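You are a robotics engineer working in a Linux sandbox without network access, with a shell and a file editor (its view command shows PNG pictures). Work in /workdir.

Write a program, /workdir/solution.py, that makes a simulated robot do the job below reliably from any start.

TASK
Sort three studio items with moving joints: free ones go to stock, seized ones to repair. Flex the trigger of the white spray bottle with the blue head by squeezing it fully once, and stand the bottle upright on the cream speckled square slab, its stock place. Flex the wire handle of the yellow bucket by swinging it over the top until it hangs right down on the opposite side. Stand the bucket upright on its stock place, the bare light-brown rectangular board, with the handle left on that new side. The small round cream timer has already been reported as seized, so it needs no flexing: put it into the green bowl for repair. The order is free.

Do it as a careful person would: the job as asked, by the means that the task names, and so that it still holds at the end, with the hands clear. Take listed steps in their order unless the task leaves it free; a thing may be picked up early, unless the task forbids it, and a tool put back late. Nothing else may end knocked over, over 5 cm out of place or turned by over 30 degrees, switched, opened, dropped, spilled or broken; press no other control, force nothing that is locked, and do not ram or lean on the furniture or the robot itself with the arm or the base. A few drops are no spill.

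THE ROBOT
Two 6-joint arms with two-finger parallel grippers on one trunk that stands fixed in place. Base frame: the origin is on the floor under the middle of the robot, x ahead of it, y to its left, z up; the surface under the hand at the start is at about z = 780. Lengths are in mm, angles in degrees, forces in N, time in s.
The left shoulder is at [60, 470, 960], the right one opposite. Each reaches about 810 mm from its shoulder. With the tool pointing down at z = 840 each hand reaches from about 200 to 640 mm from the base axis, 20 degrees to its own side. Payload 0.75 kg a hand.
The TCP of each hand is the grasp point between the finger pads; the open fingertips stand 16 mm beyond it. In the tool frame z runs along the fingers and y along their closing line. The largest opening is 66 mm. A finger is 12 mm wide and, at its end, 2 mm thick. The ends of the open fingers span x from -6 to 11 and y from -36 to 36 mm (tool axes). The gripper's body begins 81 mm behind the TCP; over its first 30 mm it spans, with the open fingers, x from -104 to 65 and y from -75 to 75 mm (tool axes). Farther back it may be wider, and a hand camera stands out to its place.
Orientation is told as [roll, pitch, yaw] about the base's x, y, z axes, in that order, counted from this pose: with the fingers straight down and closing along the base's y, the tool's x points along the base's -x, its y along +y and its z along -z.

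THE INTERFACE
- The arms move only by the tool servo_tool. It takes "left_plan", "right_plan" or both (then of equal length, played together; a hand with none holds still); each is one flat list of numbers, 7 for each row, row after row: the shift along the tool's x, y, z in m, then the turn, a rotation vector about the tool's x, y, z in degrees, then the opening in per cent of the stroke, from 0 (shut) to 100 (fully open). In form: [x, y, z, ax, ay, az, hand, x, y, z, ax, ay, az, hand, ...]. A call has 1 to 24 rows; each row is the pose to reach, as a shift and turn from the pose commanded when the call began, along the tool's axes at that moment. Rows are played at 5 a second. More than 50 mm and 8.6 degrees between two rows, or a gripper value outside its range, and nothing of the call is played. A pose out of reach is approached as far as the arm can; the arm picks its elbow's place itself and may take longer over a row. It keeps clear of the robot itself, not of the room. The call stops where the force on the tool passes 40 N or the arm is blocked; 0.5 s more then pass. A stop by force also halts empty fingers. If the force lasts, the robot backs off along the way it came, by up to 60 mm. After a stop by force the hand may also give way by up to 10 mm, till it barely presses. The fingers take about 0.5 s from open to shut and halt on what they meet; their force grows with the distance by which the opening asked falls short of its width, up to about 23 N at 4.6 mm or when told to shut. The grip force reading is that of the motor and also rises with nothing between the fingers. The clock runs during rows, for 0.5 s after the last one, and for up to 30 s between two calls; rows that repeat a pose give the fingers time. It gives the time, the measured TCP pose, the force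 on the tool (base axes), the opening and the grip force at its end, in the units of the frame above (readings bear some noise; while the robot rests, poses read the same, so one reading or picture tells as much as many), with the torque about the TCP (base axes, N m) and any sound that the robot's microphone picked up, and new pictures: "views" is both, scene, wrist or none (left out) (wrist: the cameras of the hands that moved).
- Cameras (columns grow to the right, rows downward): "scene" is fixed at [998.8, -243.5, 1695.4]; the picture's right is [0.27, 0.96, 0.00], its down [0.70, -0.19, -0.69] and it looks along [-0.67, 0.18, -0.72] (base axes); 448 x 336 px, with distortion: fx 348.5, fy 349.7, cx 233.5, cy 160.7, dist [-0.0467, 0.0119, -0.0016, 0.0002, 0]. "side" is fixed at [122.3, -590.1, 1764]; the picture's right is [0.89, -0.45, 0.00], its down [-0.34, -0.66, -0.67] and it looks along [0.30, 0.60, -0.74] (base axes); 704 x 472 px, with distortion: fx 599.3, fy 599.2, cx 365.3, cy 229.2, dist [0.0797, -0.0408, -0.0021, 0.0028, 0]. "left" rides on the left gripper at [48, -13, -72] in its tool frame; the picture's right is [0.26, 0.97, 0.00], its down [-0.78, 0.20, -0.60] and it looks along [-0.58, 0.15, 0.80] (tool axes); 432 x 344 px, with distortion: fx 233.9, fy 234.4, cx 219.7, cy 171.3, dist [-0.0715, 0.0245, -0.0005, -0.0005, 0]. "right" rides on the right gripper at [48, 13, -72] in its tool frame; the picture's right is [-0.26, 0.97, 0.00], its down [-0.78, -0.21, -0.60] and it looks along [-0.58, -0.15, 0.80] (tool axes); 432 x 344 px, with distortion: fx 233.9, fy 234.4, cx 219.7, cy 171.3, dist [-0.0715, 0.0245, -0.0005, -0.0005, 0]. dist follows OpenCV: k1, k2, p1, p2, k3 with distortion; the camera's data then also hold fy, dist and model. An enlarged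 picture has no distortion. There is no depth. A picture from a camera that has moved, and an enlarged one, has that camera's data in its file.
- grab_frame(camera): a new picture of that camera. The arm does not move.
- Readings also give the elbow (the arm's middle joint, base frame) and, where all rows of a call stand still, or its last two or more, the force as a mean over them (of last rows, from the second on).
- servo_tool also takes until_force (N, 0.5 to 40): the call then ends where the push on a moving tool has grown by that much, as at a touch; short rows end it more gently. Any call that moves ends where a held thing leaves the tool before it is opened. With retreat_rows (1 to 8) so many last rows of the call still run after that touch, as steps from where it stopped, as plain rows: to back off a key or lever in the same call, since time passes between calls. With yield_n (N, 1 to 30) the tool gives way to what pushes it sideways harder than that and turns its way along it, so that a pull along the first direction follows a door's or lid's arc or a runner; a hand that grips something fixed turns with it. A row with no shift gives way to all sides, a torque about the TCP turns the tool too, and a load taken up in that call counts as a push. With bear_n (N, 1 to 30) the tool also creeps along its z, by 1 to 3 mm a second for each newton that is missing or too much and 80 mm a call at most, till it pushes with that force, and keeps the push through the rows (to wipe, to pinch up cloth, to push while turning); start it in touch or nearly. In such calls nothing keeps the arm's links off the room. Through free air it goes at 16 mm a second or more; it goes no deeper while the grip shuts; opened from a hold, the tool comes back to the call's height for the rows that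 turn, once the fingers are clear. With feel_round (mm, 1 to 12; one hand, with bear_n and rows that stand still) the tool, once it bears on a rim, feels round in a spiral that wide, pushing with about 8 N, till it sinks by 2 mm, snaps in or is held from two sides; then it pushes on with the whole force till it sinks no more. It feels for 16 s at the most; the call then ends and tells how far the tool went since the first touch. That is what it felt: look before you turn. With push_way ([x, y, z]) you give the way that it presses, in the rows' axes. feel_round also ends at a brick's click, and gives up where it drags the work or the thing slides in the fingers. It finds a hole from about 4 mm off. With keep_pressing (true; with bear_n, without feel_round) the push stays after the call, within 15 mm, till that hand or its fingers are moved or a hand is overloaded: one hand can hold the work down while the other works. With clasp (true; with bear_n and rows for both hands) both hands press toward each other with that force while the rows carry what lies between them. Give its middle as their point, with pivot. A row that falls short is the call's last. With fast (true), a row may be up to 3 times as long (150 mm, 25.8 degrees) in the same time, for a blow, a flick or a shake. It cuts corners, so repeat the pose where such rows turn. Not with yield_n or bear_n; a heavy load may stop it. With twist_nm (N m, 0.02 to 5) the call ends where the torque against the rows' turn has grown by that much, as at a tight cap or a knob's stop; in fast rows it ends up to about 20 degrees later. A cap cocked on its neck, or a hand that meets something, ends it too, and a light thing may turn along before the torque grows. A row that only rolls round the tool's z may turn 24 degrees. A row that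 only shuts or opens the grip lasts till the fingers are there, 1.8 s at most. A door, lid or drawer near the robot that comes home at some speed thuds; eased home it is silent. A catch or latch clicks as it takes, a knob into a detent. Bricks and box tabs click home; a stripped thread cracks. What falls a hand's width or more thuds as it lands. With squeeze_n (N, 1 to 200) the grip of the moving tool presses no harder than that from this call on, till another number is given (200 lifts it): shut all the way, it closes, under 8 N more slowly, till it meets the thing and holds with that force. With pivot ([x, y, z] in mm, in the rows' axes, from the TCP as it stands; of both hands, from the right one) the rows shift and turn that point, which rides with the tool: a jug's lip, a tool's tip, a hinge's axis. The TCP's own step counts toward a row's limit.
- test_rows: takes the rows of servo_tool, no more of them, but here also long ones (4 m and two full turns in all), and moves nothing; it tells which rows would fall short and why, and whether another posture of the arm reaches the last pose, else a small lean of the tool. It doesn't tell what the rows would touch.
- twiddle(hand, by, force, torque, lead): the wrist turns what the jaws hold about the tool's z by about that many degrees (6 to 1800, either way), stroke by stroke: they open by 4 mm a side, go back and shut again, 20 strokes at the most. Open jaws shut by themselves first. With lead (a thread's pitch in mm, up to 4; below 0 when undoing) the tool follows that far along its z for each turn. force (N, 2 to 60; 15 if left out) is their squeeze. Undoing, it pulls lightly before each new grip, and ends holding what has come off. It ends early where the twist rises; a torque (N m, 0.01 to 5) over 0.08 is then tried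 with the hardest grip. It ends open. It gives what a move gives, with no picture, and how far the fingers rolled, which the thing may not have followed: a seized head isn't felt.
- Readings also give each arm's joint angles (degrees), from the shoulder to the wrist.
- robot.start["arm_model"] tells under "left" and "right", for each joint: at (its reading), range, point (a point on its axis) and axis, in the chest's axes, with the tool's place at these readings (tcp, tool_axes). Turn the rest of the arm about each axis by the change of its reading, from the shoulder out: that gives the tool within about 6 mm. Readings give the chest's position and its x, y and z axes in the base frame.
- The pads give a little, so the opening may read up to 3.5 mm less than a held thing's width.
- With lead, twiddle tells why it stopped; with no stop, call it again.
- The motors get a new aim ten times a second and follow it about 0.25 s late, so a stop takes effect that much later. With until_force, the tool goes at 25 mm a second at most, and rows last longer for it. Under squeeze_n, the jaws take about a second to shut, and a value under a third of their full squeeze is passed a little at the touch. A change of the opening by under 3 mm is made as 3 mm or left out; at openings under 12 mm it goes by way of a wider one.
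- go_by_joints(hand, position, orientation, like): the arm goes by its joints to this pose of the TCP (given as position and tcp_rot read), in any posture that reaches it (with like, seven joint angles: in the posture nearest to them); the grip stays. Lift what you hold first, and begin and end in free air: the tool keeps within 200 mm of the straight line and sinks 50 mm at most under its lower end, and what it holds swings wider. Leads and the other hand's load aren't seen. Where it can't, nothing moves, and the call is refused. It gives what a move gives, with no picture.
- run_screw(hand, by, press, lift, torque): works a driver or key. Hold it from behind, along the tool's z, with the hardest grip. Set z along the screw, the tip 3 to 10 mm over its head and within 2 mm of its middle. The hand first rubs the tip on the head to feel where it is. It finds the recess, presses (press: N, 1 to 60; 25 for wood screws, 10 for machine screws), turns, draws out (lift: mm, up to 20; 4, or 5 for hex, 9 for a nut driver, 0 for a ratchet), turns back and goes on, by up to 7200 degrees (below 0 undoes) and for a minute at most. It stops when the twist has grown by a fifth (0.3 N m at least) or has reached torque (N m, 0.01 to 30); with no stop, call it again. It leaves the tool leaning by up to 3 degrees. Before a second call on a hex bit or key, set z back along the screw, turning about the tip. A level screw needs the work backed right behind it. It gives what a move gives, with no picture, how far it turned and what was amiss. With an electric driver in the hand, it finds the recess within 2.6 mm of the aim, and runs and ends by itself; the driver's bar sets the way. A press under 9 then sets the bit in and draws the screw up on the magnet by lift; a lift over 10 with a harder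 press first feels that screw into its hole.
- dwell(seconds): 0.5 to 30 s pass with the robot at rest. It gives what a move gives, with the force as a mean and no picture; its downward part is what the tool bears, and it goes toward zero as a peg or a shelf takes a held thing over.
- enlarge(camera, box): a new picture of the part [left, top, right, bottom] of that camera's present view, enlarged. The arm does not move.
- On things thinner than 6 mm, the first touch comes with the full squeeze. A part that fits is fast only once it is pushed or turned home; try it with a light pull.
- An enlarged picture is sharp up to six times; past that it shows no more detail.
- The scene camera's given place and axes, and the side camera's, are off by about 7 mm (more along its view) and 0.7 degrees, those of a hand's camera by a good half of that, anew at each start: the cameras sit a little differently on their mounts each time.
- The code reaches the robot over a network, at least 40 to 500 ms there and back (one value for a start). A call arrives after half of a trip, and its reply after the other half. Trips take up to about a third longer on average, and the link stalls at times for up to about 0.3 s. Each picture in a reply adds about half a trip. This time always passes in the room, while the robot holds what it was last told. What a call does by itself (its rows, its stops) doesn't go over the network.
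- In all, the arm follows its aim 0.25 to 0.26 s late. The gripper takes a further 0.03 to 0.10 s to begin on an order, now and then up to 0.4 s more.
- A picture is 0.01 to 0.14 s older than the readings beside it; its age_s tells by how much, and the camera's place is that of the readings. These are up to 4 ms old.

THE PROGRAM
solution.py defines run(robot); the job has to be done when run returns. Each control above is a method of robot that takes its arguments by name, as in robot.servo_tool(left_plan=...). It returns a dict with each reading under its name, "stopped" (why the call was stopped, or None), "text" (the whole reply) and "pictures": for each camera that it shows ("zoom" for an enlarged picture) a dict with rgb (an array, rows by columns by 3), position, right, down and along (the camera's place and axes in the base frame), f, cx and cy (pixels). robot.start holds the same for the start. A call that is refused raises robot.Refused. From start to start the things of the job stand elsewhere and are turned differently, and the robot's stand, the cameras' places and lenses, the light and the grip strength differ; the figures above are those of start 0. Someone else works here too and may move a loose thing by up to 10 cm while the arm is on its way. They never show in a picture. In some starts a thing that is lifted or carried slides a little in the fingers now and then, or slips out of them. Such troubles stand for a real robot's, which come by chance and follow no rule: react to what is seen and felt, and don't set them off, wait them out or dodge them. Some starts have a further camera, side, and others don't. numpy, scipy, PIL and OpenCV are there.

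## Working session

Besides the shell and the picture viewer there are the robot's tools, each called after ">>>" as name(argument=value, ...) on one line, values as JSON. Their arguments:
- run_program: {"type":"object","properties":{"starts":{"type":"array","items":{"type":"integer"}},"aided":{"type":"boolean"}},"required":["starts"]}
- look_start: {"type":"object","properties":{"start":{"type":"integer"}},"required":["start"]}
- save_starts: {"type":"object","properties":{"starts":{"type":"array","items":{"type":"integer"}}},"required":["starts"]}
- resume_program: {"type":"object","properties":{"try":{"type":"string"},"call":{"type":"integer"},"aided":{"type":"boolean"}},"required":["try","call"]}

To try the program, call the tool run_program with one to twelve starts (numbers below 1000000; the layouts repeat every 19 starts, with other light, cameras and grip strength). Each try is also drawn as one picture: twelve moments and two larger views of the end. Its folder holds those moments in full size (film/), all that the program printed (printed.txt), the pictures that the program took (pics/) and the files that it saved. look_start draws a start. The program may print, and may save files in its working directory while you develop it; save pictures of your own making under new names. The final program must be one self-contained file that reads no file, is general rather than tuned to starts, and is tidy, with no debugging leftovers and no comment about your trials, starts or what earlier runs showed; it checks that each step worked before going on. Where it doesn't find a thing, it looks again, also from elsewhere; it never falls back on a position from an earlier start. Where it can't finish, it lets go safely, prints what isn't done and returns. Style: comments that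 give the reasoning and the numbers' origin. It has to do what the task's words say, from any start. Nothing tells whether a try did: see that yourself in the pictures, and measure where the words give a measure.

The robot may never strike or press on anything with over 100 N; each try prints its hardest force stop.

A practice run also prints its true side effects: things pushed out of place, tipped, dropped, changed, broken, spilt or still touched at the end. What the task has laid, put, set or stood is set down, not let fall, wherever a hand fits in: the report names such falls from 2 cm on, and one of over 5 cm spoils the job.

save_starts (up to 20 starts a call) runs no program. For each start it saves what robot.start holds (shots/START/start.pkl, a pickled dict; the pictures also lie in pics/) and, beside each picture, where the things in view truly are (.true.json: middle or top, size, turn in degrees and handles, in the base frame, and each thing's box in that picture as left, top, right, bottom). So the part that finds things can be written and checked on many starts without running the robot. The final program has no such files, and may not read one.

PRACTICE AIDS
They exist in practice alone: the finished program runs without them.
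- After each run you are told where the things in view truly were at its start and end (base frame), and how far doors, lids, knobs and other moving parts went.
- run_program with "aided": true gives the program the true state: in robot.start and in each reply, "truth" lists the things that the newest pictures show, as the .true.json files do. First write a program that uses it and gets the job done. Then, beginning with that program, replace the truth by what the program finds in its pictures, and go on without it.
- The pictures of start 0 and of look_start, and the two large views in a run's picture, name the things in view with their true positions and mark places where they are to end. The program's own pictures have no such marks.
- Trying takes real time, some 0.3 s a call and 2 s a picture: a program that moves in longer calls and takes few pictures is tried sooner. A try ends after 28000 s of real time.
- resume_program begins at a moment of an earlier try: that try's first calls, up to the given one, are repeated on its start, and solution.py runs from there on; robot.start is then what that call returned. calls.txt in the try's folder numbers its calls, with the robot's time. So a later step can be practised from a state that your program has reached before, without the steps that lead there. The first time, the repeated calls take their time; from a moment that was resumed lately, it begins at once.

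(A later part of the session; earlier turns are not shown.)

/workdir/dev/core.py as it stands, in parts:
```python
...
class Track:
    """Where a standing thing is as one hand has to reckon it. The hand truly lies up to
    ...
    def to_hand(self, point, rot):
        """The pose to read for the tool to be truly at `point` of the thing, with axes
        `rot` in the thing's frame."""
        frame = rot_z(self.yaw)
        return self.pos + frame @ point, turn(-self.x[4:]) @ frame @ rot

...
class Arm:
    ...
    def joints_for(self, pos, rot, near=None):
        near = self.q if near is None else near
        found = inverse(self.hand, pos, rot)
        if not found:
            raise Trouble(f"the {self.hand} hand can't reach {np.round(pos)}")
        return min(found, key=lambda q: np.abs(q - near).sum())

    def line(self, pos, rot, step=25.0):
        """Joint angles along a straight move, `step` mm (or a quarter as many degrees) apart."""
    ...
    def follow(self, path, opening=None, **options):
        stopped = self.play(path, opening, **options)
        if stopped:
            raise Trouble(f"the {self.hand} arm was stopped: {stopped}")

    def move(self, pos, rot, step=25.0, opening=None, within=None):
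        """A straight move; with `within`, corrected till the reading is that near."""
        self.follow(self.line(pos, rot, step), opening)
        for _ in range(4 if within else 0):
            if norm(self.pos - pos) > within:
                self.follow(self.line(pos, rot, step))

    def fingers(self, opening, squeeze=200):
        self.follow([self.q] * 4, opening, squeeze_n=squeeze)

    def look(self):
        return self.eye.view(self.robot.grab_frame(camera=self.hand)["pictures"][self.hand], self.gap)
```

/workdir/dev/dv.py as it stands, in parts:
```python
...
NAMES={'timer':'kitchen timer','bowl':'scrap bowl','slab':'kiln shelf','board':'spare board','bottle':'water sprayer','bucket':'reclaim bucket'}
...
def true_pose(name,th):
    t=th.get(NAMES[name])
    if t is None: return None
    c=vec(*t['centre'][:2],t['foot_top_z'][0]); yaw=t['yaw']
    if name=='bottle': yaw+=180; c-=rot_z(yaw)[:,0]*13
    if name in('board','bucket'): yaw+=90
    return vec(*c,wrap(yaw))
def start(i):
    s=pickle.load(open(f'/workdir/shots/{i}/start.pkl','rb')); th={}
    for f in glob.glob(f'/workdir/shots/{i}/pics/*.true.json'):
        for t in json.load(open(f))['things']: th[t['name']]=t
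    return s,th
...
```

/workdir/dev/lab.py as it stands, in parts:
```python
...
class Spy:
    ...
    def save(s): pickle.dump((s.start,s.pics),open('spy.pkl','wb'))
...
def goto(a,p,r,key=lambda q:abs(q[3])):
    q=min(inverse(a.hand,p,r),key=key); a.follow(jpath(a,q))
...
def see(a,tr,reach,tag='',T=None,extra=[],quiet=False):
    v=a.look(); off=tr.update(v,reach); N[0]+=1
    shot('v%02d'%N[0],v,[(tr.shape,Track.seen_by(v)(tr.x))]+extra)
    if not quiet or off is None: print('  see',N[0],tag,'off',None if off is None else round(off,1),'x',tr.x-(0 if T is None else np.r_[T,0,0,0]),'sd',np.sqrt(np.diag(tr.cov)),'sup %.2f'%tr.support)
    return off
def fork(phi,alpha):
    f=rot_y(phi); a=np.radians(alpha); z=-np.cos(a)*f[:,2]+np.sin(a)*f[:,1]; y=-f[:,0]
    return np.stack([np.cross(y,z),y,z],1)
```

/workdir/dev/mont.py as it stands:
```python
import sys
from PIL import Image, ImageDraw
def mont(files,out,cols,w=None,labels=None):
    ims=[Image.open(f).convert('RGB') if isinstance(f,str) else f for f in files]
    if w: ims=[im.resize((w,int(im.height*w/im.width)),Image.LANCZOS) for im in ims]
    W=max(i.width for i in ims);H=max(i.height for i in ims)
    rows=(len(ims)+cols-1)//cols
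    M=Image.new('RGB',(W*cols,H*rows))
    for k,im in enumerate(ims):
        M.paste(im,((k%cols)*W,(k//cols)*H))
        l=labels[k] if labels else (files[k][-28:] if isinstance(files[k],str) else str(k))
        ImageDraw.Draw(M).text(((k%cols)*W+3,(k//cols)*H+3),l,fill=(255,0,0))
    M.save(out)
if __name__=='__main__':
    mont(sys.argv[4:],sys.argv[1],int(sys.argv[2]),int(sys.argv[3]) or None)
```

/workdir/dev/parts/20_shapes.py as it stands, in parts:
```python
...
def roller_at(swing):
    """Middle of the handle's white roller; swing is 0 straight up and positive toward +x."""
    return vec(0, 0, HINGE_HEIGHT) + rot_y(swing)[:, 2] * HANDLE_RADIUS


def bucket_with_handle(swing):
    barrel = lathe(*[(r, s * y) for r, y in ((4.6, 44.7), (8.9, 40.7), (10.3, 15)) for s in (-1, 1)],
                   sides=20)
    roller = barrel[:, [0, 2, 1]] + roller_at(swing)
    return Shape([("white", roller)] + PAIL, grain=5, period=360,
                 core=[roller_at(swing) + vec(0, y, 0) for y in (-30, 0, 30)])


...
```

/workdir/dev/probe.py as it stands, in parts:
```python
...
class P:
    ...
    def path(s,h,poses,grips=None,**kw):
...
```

```bash
cd /workdir; cat dev/parts/30_vision.py dev/parts/40_track.py
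```

```text
# ----------------------------------------------------------------------------------------
# Vision: outlines of the shapes are laid over a picture and moved until they lie on edges
# ----------------------------------------------------------------------------------------


def ramp(x, low, high):
    return np.clip((x - low) / (high - low), 0.0, 1.0)


def sample(image, uv, outside=0.0):
    """The image at pixel places of any array shape."""
    flat = np.asarray(uv, np.float32).reshape(-1, 2)
    count = len(flat)
    flat = np.resize(flat, (count // 1024 + 1, 1024, 2))  # remap wants a 2-D map
    got = cv2.remap(image, flat, None, cv2.INTER_LINEAR, borderValue=(outside,) * 4)
    return got.reshape((-1,) + image.shape[2:])[:count].reshape(uv.shape[:-1] + image.shape[2:])


class View:
    """A picture without distortion, its camera, and how much each pixel is of each colour.
    Colours are logarithms of brightness, red/green and yellow/blue, counted from `tint`, the
    table's colour in that camera: this takes out exposure and colour cast."""

    def __init__(self, pic, tint=None):
        self.f = vec(pic["f"], pic.get("fy", pic["f"]))
        self.c = vec(pic["cx"], pic["cy"])
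        self.pos = vec(*pic["position"])
        axes = np.stack([pic["right"], pic["down"], pic["along"]], 1)
        self.rot = Rotation.from_matrix(axes).as_matrix()
        rgb = np.asarray(pic["rgb"], np.float32)
        self.size = vec(rgb.shape[1], rgb.shape[0])
        if "dist" in pic:
            k = np.array([[self.f[0], 0, self.c[0]], [0, self.f[1], self.c[1]], [0, 0, 1]])
            rgb = cv2.undistort(rgb, k, vec(*pic["dist"]))
        self.rgb = cv2.GaussianBlur(rgb, (0, 0), 0.8)
        r, g, b = np.moveaxis(self.rgb, 2, 0)
        # Hue counts for more than brightness in an edge: shadows change brightness only.
        self.shade = np.dstack([(r + g + b) / 3, 3 * (r - g), r + g - 2 * b])
        r, g, b = np.log(r + 4), np.log(g + 4), np.log(b + 4)
        self.logs = np.dstack([(r + g + b) / 3, r - g, (r + g) / 2 - b])
        self.tint = self.table_colour() if tint is None else tint
        self.maps = {}
        self.covered = None

    def table_colour(self):
        """The brighter half of what lies in the work area is mostly bare table."""
        grid = np.mgrid[280:700:10, -800:800:10, TABLE_Z:TABLE_Z + 1].reshape(3, -1).T
        seen = sample(self.logs, self.project(grid))
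        seen = seen[seen[:, 0] > 4.0]
        return np.median(seen[seen[:, 0] >= np.median(seen[:, 0])], axis=0)

    def colour(self, name):
        """About 1 on things of that colour and 0 elsewhere; the numbers are the things'
        measured colours, with room for shade and gloss."""
        if name not in self.maps:
            light, red, yellow = np.moveaxis(self.logs - self.tint, 2, 0)

            def near(red0, yellow0, red_room, yellow_room):
                off = np.hypot((red - red0) / red_room, (yellow - yellow0) / yellow_room)
                return ramp(off, 1.5, 0.75)

            def pale():
                return near(0, 0, 0.12, 0.17) * ramp(light, -1.0, -0.7)

            self.maps[name] = {
                "dark": lambda: ramp(light, -0.8, -1.05) * near(-0.06, -0.12, 0.17, 0.22),
                "yellow": lambda: ramp(yellow, 0.35, 0.7) * near(0.17, yellow, 0.25, 1),
                "green": lambda: ramp(red, -0.1, -0.2) * ramp(yellow - 0.7 * red, -0.04, 0.04),
                "blue": lambda: near(-0.3, -0.5, 0.11, 0.22) * ramp(light, -0.25, -0.55),
                "white": lambda: near(-0.06, -0.08, 0.2, 0.3) * ramp(light, -1.1, -0.8),
                # Shade deepens the table's own hue (yellow = 1.6 red); cream lies off that line.
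                "cream": lambda: pale() * np.clip((yellow - 1.6 * red) / 0.035, -1, 2),
                "brown": lambda: pale() * np.clip(48 * red - 9 * yellow + 0.9 * light, -1, 4),
            }[name]().astype(np.float32)
        return self.maps[name]

    def pixels(self, local):
        """Pixel places of points given in the camera's frame."""
        return self.c + self.f * local[..., :2] / np.maximum(local[..., 2:], 5.0)

    def project(self, points):
        return self.pixels((points - self.pos) @ self.rot)

    def cover(self, shape, rot, shift):
        """Marks what the fingers, or a thing in them, hide from a hand camera."""
        if self.covered is None:
            self.covered = np.zeros(self.rgb.shape[:2], np.float32)
        for _, corners in shape.parts:
            hull = cv2.convexHull(np.int32(self.pixels(corners @ rot.T + shift) + 0.5))
            cv2.fillConvexPoly(self.covered, hull, 1.0)
            cv2.polylines(self.covered, [hull], True, 1.0, 3)
        # The head's shaded underside is as dark as the robot; only their places tell them apart.
        self.maps["blue"] = np.maximum(self.colour("blue"), 0.7 * self.colour("dark")) * (1 - self.covered)

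    def hidden(self, uv, name):
        """1 where a thing of this colour can't be judged: the picture ends, or the robot is in
        the way, or, for the flat board, the bucket."""
        masks = [] if self.covered is None else [self.covered]
        if name != "dark" and not (name == "blue" and masks):
            masks.append(self.colour("dark"))
        if name == "brown":
            masks.append(self.colour("yellow"))
        outside = np.any((uv < 1) | (uv > self.size - 2), axis=-1)
        return np.max([outside] + [sample(mask, uv) for mask in masks], axis=0)


def outline(view, shape, rot, shift, count):
    """About `count` points on the shape's outline, for rot and shift from the shape's frame
    to the camera's: the points (shape's frame), their outward normals in the picture, and
    their colours. A part is covered by those listed before it and those of its own colour."""
    hulls = []
    for _, corners in shape.parts:
        uv = view.pixels(corners @ rot.T + shift)
        order = cv2.convexHull(uv.astype(np.float32), returnPoints=False)[:, 0]
        side = np.roll(uv[order], -1, 0) - uv[order]
        length = np.linalg.norm(side, axis=1) + 1e-9
        hulls.append((corners[order], uv[order], side[:, ::-1] * (1, -1) / length[:, None], length))
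    # Small parts are sampled as closely as their size calls for; far-flung ones more thinly.
    spacing = [np.sqrt(h[3].sum()) for h in hulls]
    points, normals, names = [], [], []
    for i, (corners, _, normal, length) in enumerate(hulls):
        name = shape.parts[i][0]
        n = int(count * spacing[i] / sum(spacing)) + 4
        ends = np.cumsum(length)
        at = (np.arange(n) + 0.5) * ends[-1] / n
        j = np.searchsorted(ends, at)
        left = ((ends[j] - at) / length[j])[:, None]
        found = corners[j] * left + corners[(j + 1) % len(corners)] * (1 - left)
        local = found @ rot.T + shift
        uv, keep = view.pixels(local), local[:, 2] > 20
        for k, (_, start, outward, _) in enumerate(hulls):
            if k < i or (k > i and shape.parts[k][0] == name):
                keep &= (uv @ outward.T - np.sum(start * outward, 1)).max(1) > 0.5
        points.append(found[keep])
        normals.append(normal[j][keep])
        names += [name] * int(keep.sum())
    return np.concatenate(points), np.concatenate(normals), np.array(names, str)


def sweep(view, shape, rot, shift, moves, grain):
    """For each of `moves` (camera's frame), how well colour changes across the outline."""
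    name = shape.parts[0][0]
    core = view.pixels(shape.core @ rot.T + shift + moves[:, None])
    filled = ramp(sample(view.colour(name), core), 0.1, 0.6).sum(1)
    filled /= np.sum(1 - view.hidden(core, name), 1) + 0.5
    score = np.zeros(len(moves))
    worth = np.flatnonzero(filled > 0.3)
    if not len(worth):
        return score
    points, normals, names = outline(view, shape, rot, shift, 50 * len(shape.parts) ** 0.5)
    local = points @ rot.T + shift + moves[worth, None]
    uv = view.pixels(local)
    across = normals * np.maximum(1.2, 0.9 * grain * view.f[0] / local[..., 2:])
    total, count = 0.0, 0
    for name in set(names) - {"plain"}:
        inside, outside = (uv[:, names == name] + k * across[:, names == name] for k in (-1, 1))
        step = np.clip(sample(view.colour(name), inside) - sample(view.colour(name), outside), -0.3, 1)
        hidden = view.hidden(inside, name)
        total = total + np.sum(step * (1 - hidden) + 0.2 * hidden, 1)
        count += inside.shape[1]
    score[worth] = total / max(count, 1) * np.minimum(filled[worth] / 0.75, 1)
    return score


def edges_near(view, uv, normals, names, reach, margin):
    """Along each normal: the places of edges (pixels from the outline) and how likely each
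    is the one sought, by its sharpness and by the colours `margin` pixels to either side."""
    at = np.arange(-reach, reach + 0.1, 0.5)
    line = uv[:, None] + at[None, :, None] * normals[:, None]
    along = normals[:, None, ::-1] * (1, -1)
    shade = sum(sample(view.shade, line + k * along) for k in (-1.2, 0, 1.2)) / 3
    slope = np.linalg.norm(shade[:, 2:] - shade[:, :-2], axis=-1)
    before, peak, after = slope[:, :-2], slope[:, 1:-1], slope[:, 2:]
    is_peak = (peak >= before) & (peak > after)
    place = at[2:-2] + is_peak * 0.25 * (before - after) / np.minimum(before + after - 2 * peak, -1e-6)
    weight = is_peak * peak**2 / (peak**2 + 9.0)
    for name in set(names):
        rows = names == name
        inside, outside = (line[rows, 2:-2] + k * margin * normals[rows, None] for k in (-1, 1))
        if name == "plain":
            weight[rows] *= 0.5 * peak[rows] / (peak[rows] + 4.0)
        else:
            step = sample(view.colour(name), inside) - sample(view.colour(name), outside)
            weight[rows] *= np.clip(step, 0, 1)
        # An edge against something that may be in front could be that thing's own edge.
        weight[rows] *= (1 - view.hidden(inside, name)) * (1 - 0.7 * view.hidden(outside, name))
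    return place, weight


def fit(view, shape, placed, start, mean, cov, grain):
    """Gauss-Newton fit of the outline to edges, from coarse to fine. placed(x) gives rot and
    shift into the camera's frame; mean and cov are what is known of x beforehand.
    Returns x, its covariance, and the share of the visible coloured outline that fits."""
    x, prior = np.array(start, float), np.linalg.inv(cov)
    rot, shift = placed(x)
    pixel = view.f[0] / max((shape.core.mean(0) @ rot.T + shift)[2], 40.0)  # per mm
    fine = max(0.8, 0.12 * shape.grain * pixel)
    margin = max(2.0, 0.3 * shape.grain * pixel)
    for blur in np.r_[np.geomspace(max(0.8 * grain * pixel, 2 * fine), fine, 7), fine, fine]:
        rot, shift = placed(x)
        points, normals, names = outline(view, shape, rot, shift, 150 * len(shape.parts) ** 0.5)
        if len(points) < 10:
            return x, cov, 0.0
        uv = view.pixels(points @ rot.T + shift)
        place, weight = edges_near(view, uv, normals, names, 3 * blur + 1.5, margin)
        weight = weight * np.exp(-place**2 / (2 * blur**2))
        found = weight.sum(1)
        offset = (weight * place).sum(1) / (found + 1e-9)
        # Neighbouring points err together, so about four of them count as one measurement.
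        trust = found / (found + 0.2) / (4 * blur**2)
        jac = np.empty((len(points), len(x)))
        for i, dx in enumerate(0.05 * np.eye(len(x))):
            rot, shift = placed(x + dx)
            jac[:, i] = np.sum((view.pixels(points @ rot.T + shift) - uv) * normals, 1) / 0.05
        info = jac.T @ (trust[:, None] * jac) + prior
        x = x + np.linalg.solve(info, 1.3 * jac.T @ (trust * offset) + 1.3 * prior @ (mean - x))
    coloured = names != "plain"
    clear = 1 - view.hidden(uv - margin * normals, shape.parts[0][0])[coloured]
    good = np.minimum(found / 0.35, 1)[coloured]
    # The fewer points are in sight, the less they prove.
    return x, np.linalg.inv(info), float(good.sum() / (0.75 * clear.sum() + 0.25 * len(clear) + 1))


def standing(view):
    """placed() for x = (x, y, z, yaw) of a thing that stands upright."""
    return lambda x: (view.rot.T @ rot_z(x[3]), view.rot.T @ (x[:3] - view.pos))


def search(view, shape, low, high, z, keep=3):
    """The best places (score, [x, y, z, yaw]) for a shape within a rectangle of the table."""
    grain = shape.grain
    turns = np.arange(0, shape.period, 20 if shape.period == 360 else 7.5) if shape.period else [0]
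    tile = np.mgrid[-100:100:grain, -100:100:grain, 0:1].reshape(3, -1).T
    found = []
    for x, y in itertools.product(*(np.arange(a + 100, b + 100, 200) for a, b in zip(low, high))):
        for yaw in turns:
            score = sweep(view, shape, *standing(view)(vec(x, y, z, yaw)), tile @ view.rot, grain)
            best = int(np.argmax(score))
            found.append((score[best], vec(*(tile[best] + (x, y, z)), yaw)))
    chosen = []
    for score, pose in sorted(found, key=lambda item: -item[0]):
        if len(chosen) < keep and all(norm(pose[:2] - p[:2]) > 40 for _, p in chosen):
            chosen.append((score, pose))
    return chosen


class Eye:
    """A hand camera. Its place on the gripper is a few millimetres off the one it reports,
    so it is measured once against the fingertips."""

    def __init__(self, pic, pos, rot, gap):
        view = View(pic)
        self.tint = view.tint
        self.told = (rot.T @ (view.pos - pos), rot.T @ view.rot)
        fingers = finger_shape(gap)

        def placed(x):
            mount = turn(x[3:]) @ self.told[1]
            return mount.T, -mount.T @ (self.told[0] + x[:3])

        moves = np.mgrid[-10:11, -10:11, -8:9:2].reshape(3, -1).T.astype(float)
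        score = sweep(view, fingers, *placed(np.zeros(6)), -moves @ self.told[1], 1.5)
        x, _, self.support = fit(view, fingers, placed, np.r_[moves[np.argmax(score)], 0, 0, 0],
                                 np.zeros(6), np.diag([3, 3, 3, 0.3, 0.3, 0.3]) ** 2, 1.5)
        self.pos, self.rot = self.told[0] + x[:3], turn(x[3:]) @ self.told[1]

    def view(self, pic, gap):
        """The picture with the camera's true place on the tool, and the tool's read pose."""
        view = View(pic, self.tint)
        rot = view.rot @ self.told[1].T
        view.tcp = view.pos - rot @ self.told[0]
        view.pos, view.rot = view.tcp + rot @ self.pos, rot @ self.rot
        view.cover(finger_shape(gap), self.rot.T, -self.rot.T @ self.pos)
        return view


class Track:
    """Where a standing thing is as one hand has to reckon it. The hand truly lies up to
    25 mm and 6 degrees from its readings, but that error changes slowly. So the state is
    the thing's place in the frame of the readings (x, y, z, yaw) and the turn that takes
    the read tool axes to the true ones; each picture refines both."""

    def __init__(self, shape, pose):
        self.shape = shape
        self.x = np.r_[pose, 0.0, 0.0, 0.0]
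        self.cov = np.diag([20, 20, 12, 2.5, 2.5, 2.5, 2.5]) ** 2
        self.last = None

    @property
    def pos(self):
        return self.x[:3]

    @property
    def yaw(self):
        return self.x[3]

    def to_hand(self, point, rot):
        """The pose to read for the tool to be truly at `point` of the thing, with axes
        `rot` in the thing's frame."""
        frame = rot_z(self.yaw)
        return self.pos + frame @ point, turn(-self.x[4:]) @ frame @ rot

    @staticmethod
    def seen_by(view):
        def placed(x):
            true = turn(x[4:])
            rot = true @ view.rot
            return rot.T @ rot_z(x[3]), rot.T @ (x[:3] - view.tcp - true @ (view.pos - view.tcp))
        return placed

    def update(self, view, reach):
        """Looks for the thing within `reach` mm of where it was. Returns how far it was from
        there, or None if it isn't seen."""
        placed = self.seen_by(view)
        cov = self.cov.copy()
        if self.last is not None:
            # The error of the readings drifts with the way the hand has gone since.
            way = norm(view.tcp - self.last.tcp) + 3 * norm(rotvec_of(view.rot @ self.last.rot.T))
            cov += np.diag([0.7 + 0.04 * way] * 3 + [0.2] + [0.3 + 0.006 * way] * 3) ** 2
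        grain = max(0.6 * self.shape.grain, reach / 20)
        side = np.arange(-reach, reach + 1, grain)
        moves = np.array(np.meshgrid(side, side, side[abs(side) <= 30])).reshape(3, -1).T
        score = sweep(view, self.shape, *placed(self.x), moves @ turn(self.x[4:]) @ view.rot, grain)
        move = moves[np.argmax(score - 0.0007 * np.linalg.norm(moves * (1, 1, 3), axis=1))]
        if norm(move) > 10:  # farther than drift explains: let the picture alone tell the place
            cov += np.diag([norm(move)] * 2 + [5, 0.2 * norm(move), 0, 0, 0]) ** 2
        x, cov, self.support = fit(view, self.shape, placed, self.x + np.r_[move, 0, 0, 0, 0],
                                   self.x, cov, grain)
        if self.support < 0.5:
            return None
        off = norm(x[:3] - self.pos)
        self.x, self.cov, self.last = x, cov, view
        return off
```

```bash
cd /workdir; cat dev/parts/50_arm.py; cat dev/lab.py; cat solution.py; cat dev/dv.py; cat dev/build.sh; ls dev/parts
```

```text
# ----------------------------------------------------------------------------------------
# The arms
# ----------------------------------------------------------------------------------------

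STROKE = 66.0


class Trouble(Exception):
    """A step did not work out; the job is looked at afresh."""


class Arm:
    """One arm. Its joints are soft: each rests short of its command by a sag and by its
    friction, on the side it last moved to. Moves are given as joint angles to be read, and
    are sent with that lag added."""

    def __init__(self, robot, hand):
        self.robot, self.hand = robot, hand
        self.read(robot.start)
        self.side = np.zeros(6)
        self.opening = STROKE
        self.eye = Eye(robot.start["pictures"][hand], self.pos, self.rot, self.gap)

    def read(self, reply):
        self.q = np.delete(vec(*reply[self.hand + "_joint angles"]), 2)
        self.pos = vec(*reply[self.hand + "_position"])
        self.rot = Rotation.from_euler("xyz", reply[self.hand + "_tcp_rot"],
                                       degrees=True).as_matrix() @ TOOL_DOWN
        self.gap = reply[self.hand + "_finger_gap"]
        self.grip = reply[self.hand + "_finger_force"]
        self.force = vec(*reply[self.hand + "_wrist_force"])

    def command(self, q, side):
        """The pose to command for the joints to come to rest at q. The shoulder's sag and
        friction grow with the hand's lever (fitted to free moves); the friction is taken a
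        sixth too low, so that a joint never overshoots."""
        pos, _, _, wrist = forward(self.hand, q)
        lever = norm(((pos + wrist) / 2 - SHOULDER[self.hand])[:2]) / 1000
        sag = vec(0, 0.4 - 3.6 * lever, 0, 0, 0, 0)
        friction = vec(0.1, 1.85 * lever, 0.32, 0.1, 0.18, 0.12)
        return forward(self.hand, q + sag + side * friction)[:2]

    def joints_for(self, pos, rot, near=None):
        near = self.q if near is None else near
        found = inverse(self.hand, pos, rot)
        if not found:
            raise Trouble(f"the {self.hand} hand can't reach {np.round(pos)}")
        return min(found, key=lambda q: np.abs(q - near).sum())

    def line(self, pos, rot, step=25.0):
        """Joint angles along a straight move, `step` mm (or a quarter as many degrees) apart."""
        spin = rotvec_of(rot @ self.rot.T)
        count = int(max(norm(pos - self.pos), 4 * norm(spin)) / step) + 1
        path = [self.q]
        for share in np.arange(1, count + 1) / count:
            path.append(self.joints_for(self.pos + share * (pos - self.pos),
                                        turn(share * spin) @ self.rot, path[-1]))
        return path[1:]

    def play(self, path, opening=None, **options):
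        """Runs through the joint angles in `path`. Returns why it was stopped, or None."""
        self.opening = self.opening if opening is None else opening
        poses, anchor = [self.command(self.q, self.side)], self.q
        for q in path:
            moving = np.abs(q - anchor) > 0.07
            side = np.where(moving, np.sign(q - anchor), self.side)
            if side[1] != self.side[1]:  # take up the shoulder's play before the rest sets off
                poses.append(self.command(anchor, side))
            poses.append(self.command(q, side))
            self.side, anchor = side, np.where(moving, q, anchor)
        steps = [poses[0]]
        for (a, rot_a), (b, rot_b) in zip(poses, poses[1:] + poses[-1:]):
            spin = rotvec_of(rot_b @ rot_a.T)
            count = int(max(norm(b - a) / 45, norm(spin) / 8)) + 1
            steps += [(a + k / count * (b - a), turn(k / count * spin) @ rot_a)
                      for k in range(1, count + 1)]
        while len(steps) > 1:
            (origin, axes), rows = steps[0], []
            for pos, rot in steps[1:25]:
                rows += [*(pos - origin) @ axes / 1000, *rotvec_of(axes.T @ rot),
                         100 * self.opening / STROKE]
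            reply = self.robot.servo_tool(**{self.hand + "_plan": [float(v) for v in rows]},
                                          views="none", **options)
            self.read(reply)
            if reply["stopped"]:
                self.side = vec(0, 1, 0, 0, 0, 0)  # the command is reset, and the shoulder sags
                return reply["stopped"]
            steps = steps[24:]
        return None

    def follow(self, path, opening=None, **options):
        stopped = self.play(path, opening, **options)
        if stopped:
            raise Trouble(f"the {self.hand} arm was stopped: {stopped}")

    def move(self, pos, rot, step=25.0, opening=None, within=None):
        """A straight move; with `within`, corrected till the reading is that near."""
        self.follow(self.line(pos, rot, step), opening)
        for _ in range(4 if within else 0):
            if norm(self.pos - pos) > within:
                self.follow(self.line(pos, rot, step))

    def fingers(self, opening, squeeze=200):
        self.follow([self.q] * 4, opening, squeeze_n=squeeze)

    def look(self):
        return self.eye.view(self.robot.grab_frame(camera=self.hand)["pictures"][self.hand], self.gap)


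"dev helpers for experiments inside a run"
from dv import *
import io,contextlib,sys
class Spy:
    "wraps robot: keeps truth, logs calls"
    def __init__(s,robot):
        s._r=robot; s.start=robot.start; s.Refused=robot.Refused; s.th={t['name']:t for t in robot.start.get('truth',[]) or []}; s.last=robot.start; s.n=0; s.time=robot.start['time']; s.pics=[]
    def __getattr__(s,name):
        f=getattr(s._r,name)
        def call(**kw):
            o=f(**kw); s.n+=1
            for t in o.get('truth',[]) or []: s.th[t['name']]=t
            if 'time' in o and 'left_position' in o: s.last=o
            if 'time' in o: s.time=o['time']
            if o.get('pictures'): s.pics.append((s.n,name,kw if name!='servo_tool' else {},o['pictures'],{k:v for k,v in s.last.items() if k not in('pictures','text','truth','arm_model')},dict(s.th)))
            if o.get('stopped'): print('   STOPPED',o['stopped'])
            return o
        return call
    def save(s): pickle.dump((s.start,s.pics),open('spy.pkl','wb'))
def jpath(arm,q1,q0=None,step=30):
    q0=arm.q if q0 is None else q0
    fine=[q0+(q1-q0)*t for t in np.linspace(0,1,21)]; P=[forward(arm.hand,q) for q in fine]
    L=sum(max(norm(a[0]-b[0]),4.5*norm(rotvec_of(a[1]@b[1].T))) for a,b in zip(P,P[1:])); n=int(max(L/step,np.abs(q1-q0).max()/7))+1
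    return [q0+(q1-q0)*k/n for k in range(1,n+1)]
def rep(tag,arm,pos=None,rot=None):
    print(tag,'t %.1f'%arm.robot.time,'p',arm.pos,*(['err',arm.pos-pos,rotvec_of(arm.rot@rot.T)] if pos is not None else []),'q',arm.q,'F',arm.force,'gap',arm.gap,arm.grip)
def shot(name,view,items,scale=2): overlay(view,items,scale).save(name+'.png')
def goto(a,p,r,key=lambda q:abs(q[3])):
    q=min(inverse(a.hand,p,r),key=key); a.follow(jpath(a,q))
N=[0]
def see(a,tr,reach,tag='',T=None,extra=[],quiet=False):
    v=a.look(); off=tr.update(v,reach); N[0]+=1
    shot('v%02d'%N[0],v,[(tr.shape,Track.seen_by(v)(tr.x))]+extra)
    if not quiet or off is None: print('  see',N[0],tag,'off',None if off is None else round(off,1),'x',tr.x-(0 if T is None else np.r_[T,0,0,0]),'sd',np.sqrt(np.diag(tr.cov)),'sup %.2f'%tr.support)
    return off
def fork(phi,alpha):
    f=rot_y(phi); a=np.radians(alpha); z=-np.cos(a)*f[:,2]+np.sin(a)*f[:,1]; y=-f[:,0]
    return np.stack([np.cross(y,z),y,z],1)
import sys; sys.path.insert(0,'/workdir/dev')
from lab import *
def run(robot):
    R=Spy(robot)
    def tell():
        b=R.th['reclaim bucket']; print('     swing',-R.th['reclaim bucket handle']['now'],b['centre'],b['yaw'],b['tilt'],'F',a.force,'gap',a.gap,a.grip,'q',a.q)
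    def pose(sw,phi,al,deep,y=0,up=0):
        r=fork(phi,al); return tr.to_hand(roller_at(sw)+[0,y,0]-up*r[:,1]+r[:,2]*(deep-16)-4.15*r[:,0],r)
    def arc(items,**kw):
        path=[a.q]
        for it in items: path.append(a.joints_for(*pose(*it),path[-1]))
        a.follow(path[1:],**kw)
    try:
        a=Arm(R,'right'); T=true_pose('bucket',R.th)
        tr=Track(bucket_with_handle(-93),T); G=roller_at(-93)
        goto(a,*tr.to_hand(G+(-120,20,70),fork(-60,-20))); see(a,tr,40,T=T)
        for d in (-60,-25,-14):
            a.move(*pose(-93,-90,-15,d,28,15),within=1.5); see(a,tr,15,T=T)
        a.move(*pose(-93,-90,-15,0,28,15),step=6,within=1.2); see(a,tr,8,T=T); tell()
        for s0,s1 in ((-93,-88),(-88,-82),(-82,-72)):
            arc([(s,-90,-15,0,28,23) for s in np.linspace(s0,s1,5)[1:]]); a.look(); tell()
        a.move(*pose(-68,-80,-15,22,15,23),step=6); a.look(); tell()
        a.move(*pose(-60,-65,-15,22,0,5),step=6,opening=30); a.look(); tell()
        al=lambda s:-15+(s+60)*60/60
        for s0,s1 in ((-60,-40),(-40,-20),(-20,0)):
            arc([(s,s,al(s),22) for s in np.linspace(s0,s1,8)[1:]]); a.look(); tell()
        a.fingers(66); R.dwell(seconds=2); a.look(); tell()
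        a.fingers(30); a.fingers(0); a.look(); tell()
        p=a.pos+[0,0,30]; r=a.rot; a.move(p,r,step=6); rep('up',a,p,r); a.look(); tell()
    finally: R.save()
from core import *
import json,pickle,glob,time
from PIL import Image
from mont import mont
np.set_printoptions(precision=1,suppress=True,linewidth=170)
NAMES={'timer':'kitchen timer','bowl':'scrap bowl','slab':'kiln shelf','board':'spare board','bottle':'water sprayer','bucket':'reclaim bucket'}
SHAPES={'timer':TIMER,'bowl':BOWL,'slab':SLAB,'board':BOARD,'bottle':BOTTLE,'bucket':BUCKET}
def true_pose(name,th):
    t=th.get(NAMES[name])
    if t is None: return None
    c=vec(*t['centre'][:2],t['foot_top_z'][0]); yaw=t['yaw']
    if name=='bottle': yaw+=180; c-=rot_z(yaw)[:,0]*13
    if name in('board','bucket'): yaw+=90
    return vec(*c,wrap(yaw))
def start(i):
    s=pickle.load(open(f'/workdir/shots/{i}/start.pkl','rb')); th={}
    for f in glob.glob(f'/workdir/shots/{i}/pics/*.true.json'):
        for t in json.load(open(f))['things']: th[t['name']]=t
    return s,th
def loadpic(path):
    p=json.load(open(path.replace('.png','.json'))); p['rgb']=np.array(Image.open(path).convert('RGB')); return p
def overlay(view,items,scale=2,crop=None):
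    im=cv2.resize(view.rgb.clip(0,255).astype(np.uint8),None,fx=scale,fy=scale,interpolation=cv2.INTER_CUBIC); allp=[]
    for shape,(rot,shift) in items:
        pts,n,names=outline(view,shape,rot,shift,200*len(shape.parts)**.5); uv=view.pixels(pts@rot.T+shift); allp.append(uv)
        for u in uv:
            if np.abs(u).max()<3000: cv2.circle(im,tuple(int(round(scale*(v+.5)-.5)) for v in u),1,(255,0,0),-1)
    im=Image.fromarray(im)
    if crop:
        uv=np.concatenate(allp); ins=np.all((uv>0)&(uv<view.size),1); uv=uv[ins] if ins.sum()>3 else np.array([[0,0],view.size]); c=(uv.min(0)+uv.max(0))/2*scale; h=max(np.ptp(uv,axis=0).max()*scale*.6,40); im=im.crop(tuple(int(v) for v in(c[0]-h,c[1]-h,c[0]+h,c[1]+h))).resize((crop,crop))
    return im
def rot_of(rpy): return Rotation.from_euler('xyz',rpy,degrees=True).as_matrix()@TOOL_DOWN
def eye_of(s,hand): return Eye(s['pictures'][hand],vec(*s[hand+'_position']),rot_of(s[hand+'_tcp_rot']),66)
def spy(run):
    d=glob.glob(f'/workdir/runs/{run}*')[0]; return pickle.load(open(d+'/spy.pkl','rb'))
cat /workdir/dev/parts/*.py > /workdir/dev/core.py
10_geom.py
20_shapes.py
30_vision.py
40_track.py
50_arm.py
```

```bash
cd /workdir; ls start0/pics runs/015_start0 runs/015_start0/film; cat start0/pics/000_scene.true.json 2>/dev/null | head -50; python3 - <<'E'
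import sys; sys.path.insert(0,'dev')
from dv import *
for i in range(19):
    s,th=start(i)
    print(i,'side' in s['pictures'],*[ (n,true_pose(n,th)[[0,1,3]].round().astype(int).tolist() if true_pose(n,th) is not None else None) for n in NAMES])
E
```

```text
runs/015_start0:
calls.txt
film
film.png
pics
printed.txt
solution.py
spy.pkl
v01.png
v02.png
v03.png
v04.png
v05.png

runs/015_start0/film:
00_0s.png
01_7s.png
02_13s.png
03_19s.png
04_24s.png
05_29s.png
06_29s.png
07_35s.png
08_41s.png
09_46s.png
10_52s.png
11_53s.png

start0/pics:
000_left.json
000_left.png
000_right.json
000_right.png
000_scene.json
000_scene.png
000_side.json
000_side.png
0 True ('timer', [304, 220, 9]) ('bowl', [324, 389, 92]) ('slab', [531, 311, -85]) ('board', [400, 20, 0]) ('bottle', [570, 50, 90]) ('bucket', [480, -240, 0])
1 True ('timer', [324, 93, -142]) ('bowl', [335, 275, -120]) ('slab', [540, 174, -171]) ('board', [400, -130, 0]) ('bottle', [570, -100, 90]) ('bucket', [480, -390, 0])
2 True ('timer', [314, 222, -2]) ('bowl', [294, 439, 96]) ('slab', [491, 291, 70]) ('board', [350, 20, 0]) ('bottle', [520, 50, 90]) ('bucket', [430, -240, 0])
3 True ('timer', [402, 219, 73]) ('bowl', [354, 460, 117]) ('slab', [553, 335, -97]) ('board', [400, 20, 0]) ('bottle', [570, 50, 90]) ('bucket', [480, -240, 0])
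4 True ('timer', [393, 163, -102]) ('bowl', [353, 393, -71]) ('slab', [545, 250, -4]) ('board', [400, -30, 0]) ('bottle', [570, 0, 90]) ('bucket', [480, -290, 0])
5 True ('timer', [313, 160, 102]) ('bowl', [373, 400, 15]) ('slab', [510, 220, -90]) ('board', [400, -30, 0]) ('bottle', [570, 0, 90]) ('bucket', [480, -290, 0])
6 True ('timer', [320, 220, 49]) ('bowl', [294, 367, 178]) ('slab', [490, 301, 104]) ('board', [350, 20, 0]) ('bottle', [522, 61, 93]) ('bucket', [430, -240, 0])
7 True ('timer', [390, 110, -169]) ('bowl', [387, 283, 55]) ('slab', [605, 189, 8]) ('board', [450, -80, 0]) ('bottle', [624, -83, 90]) ('bucket', [530, -340, 0])
8 True ('timer', [363, 283, 42]) ('bowl', [445, 443, 1]) ('slab', [510, 270, -90]) ('board', [400, 20, 0]) ('bottle', [570, 50, 90]) ('bucket', [480, -240, 0])
9 True ('timer', [273, 227, 109]) ('bowl', [302, 491, 40]) ('slab', [494, 289, 87]) ('board', [350, 20, 0]) ('bottle', [520, 50, 90]) ('bucket', [430, -240, 0])
10 True ('timer', [373, 285, 162]) ('bowl', [339, 500, -101]) ('slab', [527, 269, 94]) ('board', [350, 20, 0]) ('bottle', [520, 50, 90]) ('bucket', [430, -240, 0])
11 True ('timer', [267, 285, -44]) ('bowl', [271, 427, 3]) ('slab', [479, 397, 160]) ('board', [350, 70, 0]) ('bottle', [520, 100, 90]) ('bucket', [430, -190, 0])
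12 True ('timer', [272, 221, 138]) ('bowl', [300, 360, -90]) ('slab', [499, 316, 175]) ('board', [350, 20, 0]) ('bottle', [526, 29, 83]) ('bucket', [430, -240, 0])
13 True ('timer', [307, 208, 171]) ('bowl', [287, 426, 15]) ('slab', [534, 284, -174]) ('board', [350, 20, 0]) ('bottle', [520, 50, 90]) ('bucket', [430, -240, 0])
14 True ('timer', [300, 164, -68]) ('bowl', [350, 310, -90]) ('slab', [554, 264, 83]) ('board', [400, -30, 0]) ('bottle', [570, 0, 90]) ('bucket', [480, -290, 0])
15 True ('timer', [298, 233, -168]) ('bowl', [326, 359, -179]) ('slab', [545, 307, 91]) ('board', [400, 20, 0]) ('bottle', [570, 50, 90]) ('bucket', [480, -240, 0])
16 True ('timer', [368, 312, -6]) ('bowl', [432, 467, 168]) ('slab', [510, 270, -90]) ('board', [400, 20, 0]) ('bottle', [570, 50, 90]) ('bucket', [480, -240, 0])
17 True ('timer', [303, 239, 11]) ('bowl', [282, 376, 154]) ('slab', [511, 278, -1]) ('board', [350, 20, 0]) ('bottle', [520, 50, 90]) ('bucket', [430, -240, 0])
18 True ('timer', [330, 155, 57]) ('bowl', [399, 344, 9]) ('slab', [491, 144, 175]) ('board', [400, -130, 0]) ('bottle', [570, -100, 90]) ('bucket', [480, -390, 0])
```

View /workdir/start0/pics/000_side.png

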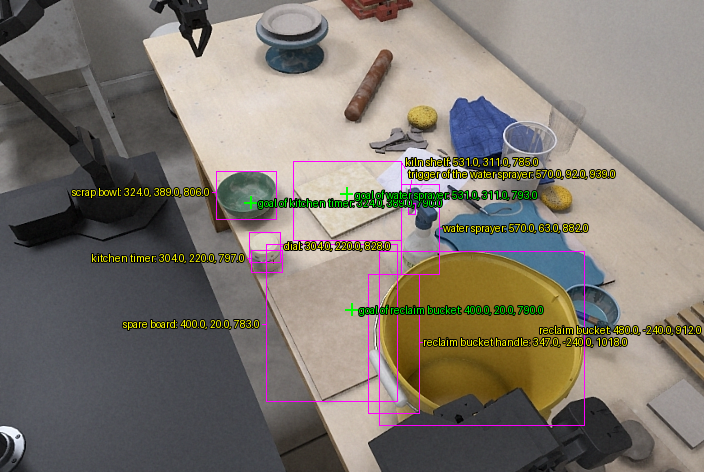

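```bash
cd /workdir; cat > solution.py <<'E'
import sys; sys.path.insert(0,'/workdir/dev')
from lab import *
def run(robot):
    R=Spy(robot)
    def tell(tag=''):
        b=R.th['reclaim bucket']; print(tag,'sw',-R.th['reclaim bucket handle']['now'],b['centre'],b['yaw'],b['tilt'],'F',a.force,'gap',a.gap,'q',a.q.round())
    def pose(sw,phi,al,deep,y=0,up=0):
        r=fork(phi,al); return tr.to_hand(roller_at(sw)+[0,y,0]-up*r[:,1]+r[:,2]*(deep-16)-4.15*r[:,0],r)
    def arc(items,**kw):
        path=[a.q]
        for it in items: path.append(a.joints_for(*pose(*it),path[-1]))
        a.follow(path[1:],**kw)
    def lk(): R.grab_frame(camera='scene'); a.look()
    try:
        a=Arm(R,'right'); T=true_pose('bucket',R.th); B=true_pose('board',R.th)
        tr=Track(bucket_with_handle(-93),T); G=roller_at(-93)
        goto(a,*tr.to_hand(G+(-120,20,70),fork(-60,-20))); see(a,tr,40,T=T,quiet=1)
        for d in (-60,-25,-14):
            a.move(*pose(-93,-90,-15,d,28,15),within=1.5); see(a,tr,15,T=T,quiet=1)
        a.move(*pose(-93,-90,-15,0,28,15),step=6,within=1.2); see(a,tr,8,T=T); tell()
        arc([(s,-90,-15,0,28,23) for s in np.linspace(-93,-72,12)[1:]]); a.look(); tell()
        a.move(*pose(-68,-80,-15,22,15,23),step=6)
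        a.move(*pose(-60,-65,-15,22,0,5),step=6,opening=30); a.look(); tell()
        A=55
        al=lambda s:-15+(s+60)*(A+15)/60
        arc([(s,s,al(s),22,-5*(s+60)/60) for s in np.linspace(-60,0,22)[1:]]); lk(); tell()
        a.fingers(0); lk(); tell('pinch')
        a.move(a.pos+[0,0,25],a.rot,step=6,within=2); lk(); tell('up')
        tr.x[:2]+=B[:2]-T[:2]; tr.x[2]+=25; tr.x[3]-=30
        a.move(*pose(0,0,A,22,-5),step=12,within=2); lk(); tell('over'); R.dwell(seconds=1); lk(); tell()
        for k in range(7):
            a.follow(a.line(a.pos-[0,0,4],a.rot,4)); lk(); tell('down %.1f'%a.pos[2])
        tr.x[2]-=18
        a.fingers(30); a.move(*pose(0,0,A,22,-5),step=6,within=2); lk(); tell('loose')
        for s0,s1 in ((0,10),(10,20),(20,30),(30,45),(45,60)):
            arc([(s,s,A,22,-5) for s in np.linspace(s0,s1,5)[1:]]); lk(); tell('arc %d'%s1)
        for d in (10,0,-10,-20):
            a.move(*pose(62,62,A,d,-5),step=6); lk(); tell('out %d'%d); print(R.last['text'][:0],R.last.get('sound'))
        a.move(*pose(60,60,A,-80,-5)); lk(); tell('clear')
    finally: R.save()
E
```

```text
(no output)
```

>>> run_program(starts=[0], aided=true)

```text
start 0: the program ran to its end; ended at 98 s after 98 calls; force stops 0; side effects: none; picture: runs/016_start0/film.png
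truly, at the start (base frame, mm): kitchen timer middle [304.0, 220.0, 797.0], turned 9.0 degrees; scrap bowl middle [324.0, 389.0, 806.0], turned 92.0 degrees; reclaim bucket handle middle [347.0, -240.0, 1018.0], turned to 93.0 degrees (shut 93.0, open -93.0); trigger of the water sprayer middle [570.0, 92.0, 939.0], turned to -0.0 degrees (shut 0.0, open 22.0); water sprayer middle [570.0, 63.0, 882.0], turned -90.0 degrees; kiln shelf middle [531.0, 311.0, 785.0], turned -85.0 degrees; reclaim bucket middle [480.0, -240.0, 912.0], turned -90.0 degrees; spare board middle [400.0, 20.0, 783.0], turned -90.0 degrees; dial middle [304.0, 220.0, 828.0], turned to 0.0 degrees (shut 0.0, open 355.0)
truly, at the end (base frame, mm): kitchen timer middle [304.0, 220.0, 797.0], turned 9.0 degrees; scrap bowl middle [324.0, 389.0, 806.0], turned 92.0 degrees; reclaim bucket handle middle [516.0, -20.0, 1025.0], turned to -93.0 degrees (shut 93.0, open -93.0); trigger of the water sprayer middle [570.0, 92.0, 939.0], turned to -0.0 degrees (shut 0.0, open 22.0); water sprayer middle [570.0, 63.0, 882.0], turned -90.0 degrees; kiln shelf middle [531.0, 311.0, 785.0], turned -85.0 degrees; reclaim bucket middle [401.0, 46.0, 919.0], turned -120.0 degrees; spare board middle [400.0, 20.0, 783.0], turned -90.0 degrees; slip brush middle [752.0, -192.0, 841.0], turned -56.0 degrees; dial middle [304.0, 220.0, 828.0], turned to 0.0 degrees (shut 0.0, open 355.0); slip cup middle [792.0, -192.0, 808.0], turned -90.0 degrees; pat of clay middle [603.0, -400.0, 800.0], turned -90.0 degrees
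truly, parts that move: reclaim bucket handle turns from 93 (shut) to -93 (open) degrees: 93 at the start, -93 to 93 on the way, -93 at the end; trigger of the water sprayer turns from 0 (shut) to 22 (open) degrees: -0 at the start, -0 to -0 on the way, -0 at the end; dial turns from 0 (shut) to 355 (open) degrees: 0 at the start, 0 to 0 on the way, 0 at the end
. -69.  77.   3.]
 sw -1.8 [479.0, -241.0, 912.0] -89.0 0 F [-17.4  -1.9 -10. ] gap 30.1 q [ 11.  15.  62.  51.  90. -75.]
pinch sw 0.3 [479.0, -241.0, 912.0] -89.0 0 F [-11.5  -0.9  -0.1] gap 18.6 q [ 11.  15.  62.  51.  90. -75.]
up sw 0.4 [482.0, -224.0, 937.0] -89.0 4 F [22.7  4.7  8. ] gap 18.6 q [ 11.  17.  54.  52.  93. -71.]
over sw 0.7 [401.0, 38.0, 930.0] -119.0 4 F [17.1 24.8  9.7] gap 18.6 q [54. 21. 49.  6. 56. -9.]
 sw 0.7 [400.0, 38.0, 930.0] -119.0 4 F [17.1 24.8  9.7] gap 18.6 q [54. 21. 49.  6. 56. -9.]
down 1198.1 sw 0.7 [400.0, 38.0, 926.0] -119.0 4 F [17.5 23.9  8.5] gap 18.6 q [54. 21. 50.  6. 55. -9.]
down 1198.0 sw 0.7 [401.0, 39.0, 926.0] -119.0 4 F [16.6 23.4  9.8] gap 18.6 q [ 54.  20.  51.   6.  54. -10.]
down 1198.0 sw 0.8 [401.0, 38.0, 926.0] -119.0 4 F [15.8 22.5 11.3] gap 18.6 q [ 54.  20.  52.   6.  53. -10.]
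down 1198.5 sw 0.8 [400.0, 38.0, 927.0] -119.0 4 F [14.1 21.  11.9] gap 18.6 q [ 54.  19.  54.   6.  52. -10.]
down 1198.6 sw 0.9 [400.0, 37.0, 927.0] -119.0 4 F [14.2 18.9 12.2] gap 18.6 q [ 54.  18.  56.   6.  51. -10.]
down 1199.1 sw 1.0 [399.0, 37.0, 927.0] -119.0 4 F [12.5 18.4 13.6] gap 18.6 q [ 55.  18.  57.   7.  50. -10.]
down 1199.0 sw 1.1 [399.0, 37.0, 927.0] -119.0 4 F [12.7 17.5 14.5] gap 18.6 q [ 55.  17.  57.   7.  49. -10.]
loose sw 3.8 [401.0, 46.0, 919.0] -119.0 0 F [13.2 16.9 10.6] gap 29.8 q [ 54.  20.  55.   6.  52. -10.]
arc 10 sw 15.1 [401.0, 46.0, 919.0] -119.0 0 F [-15.  -15.1 -11.1] gap 29.8 q [ 49.  22.  52.  18.  55. -12.]
arc 20 sw 24.6 [401.0, 46.0, 919.0] -119.0 0 F [-13.7 -13.2  -9. ] gap 29.8 q [ 43.  24.  52.  30.  57. -14.]
arc 30 sw 33.7 [401.0, 46.0, 919.0] -119.0 0 F [-17.8 -13.5  -9.4] gap 29.8 q [ 39.  27.  51.  41.  60. -14.]
arc 45 sw 47.1 [401.0, 46.0, 919.0] -119.0 0 F [0.5 2.5 5.3] gap 29.8 q [ 33.  32.  50.  55.  64. -15.]
arc 60 sw 61.7 [401.0, 47.0, 919.0] -119.0 0 F [1.  1.8 4.1] gap 29.8 q [ 29.  36.  53.  69.  66. -16.]
out 10 sw 65.7 [400.0, 46.0, 919.0] -120.0 0 F [23.1 10.6  1.3] gap 29.8 q [ 27.  36.  55.  70.  67. -17.]
 None
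out 0 sw 93.0 [401.0, 46.0, 919.0] -120.0 0 F [22.8 11.9  2.4] gap 29.8 q [ 26.  35.  56.  71.  68. -17.]
 None
out -10 sw 93.0 [401.0, 46.0, 919.0] -120.0 0 F [22.5 12.6  2.5] gap 29.8 q [ 25.  33.  58.  72.  69. -18.]
 None
out -20 sw 93.0 [401.0, 46.0, 919.0] -120.0 0 F [13.6  6.8 -2.1] gap 29.8 q [ 24.  33.  58.  71.  70. -18.]
 None
clear sw 93.0 [401.0, 46.0, 919.0] -120.0 0 F [21.9  8.6  3.1] gap 29.8 q [ 19.  27.  62.  70.  75. -20.]
```

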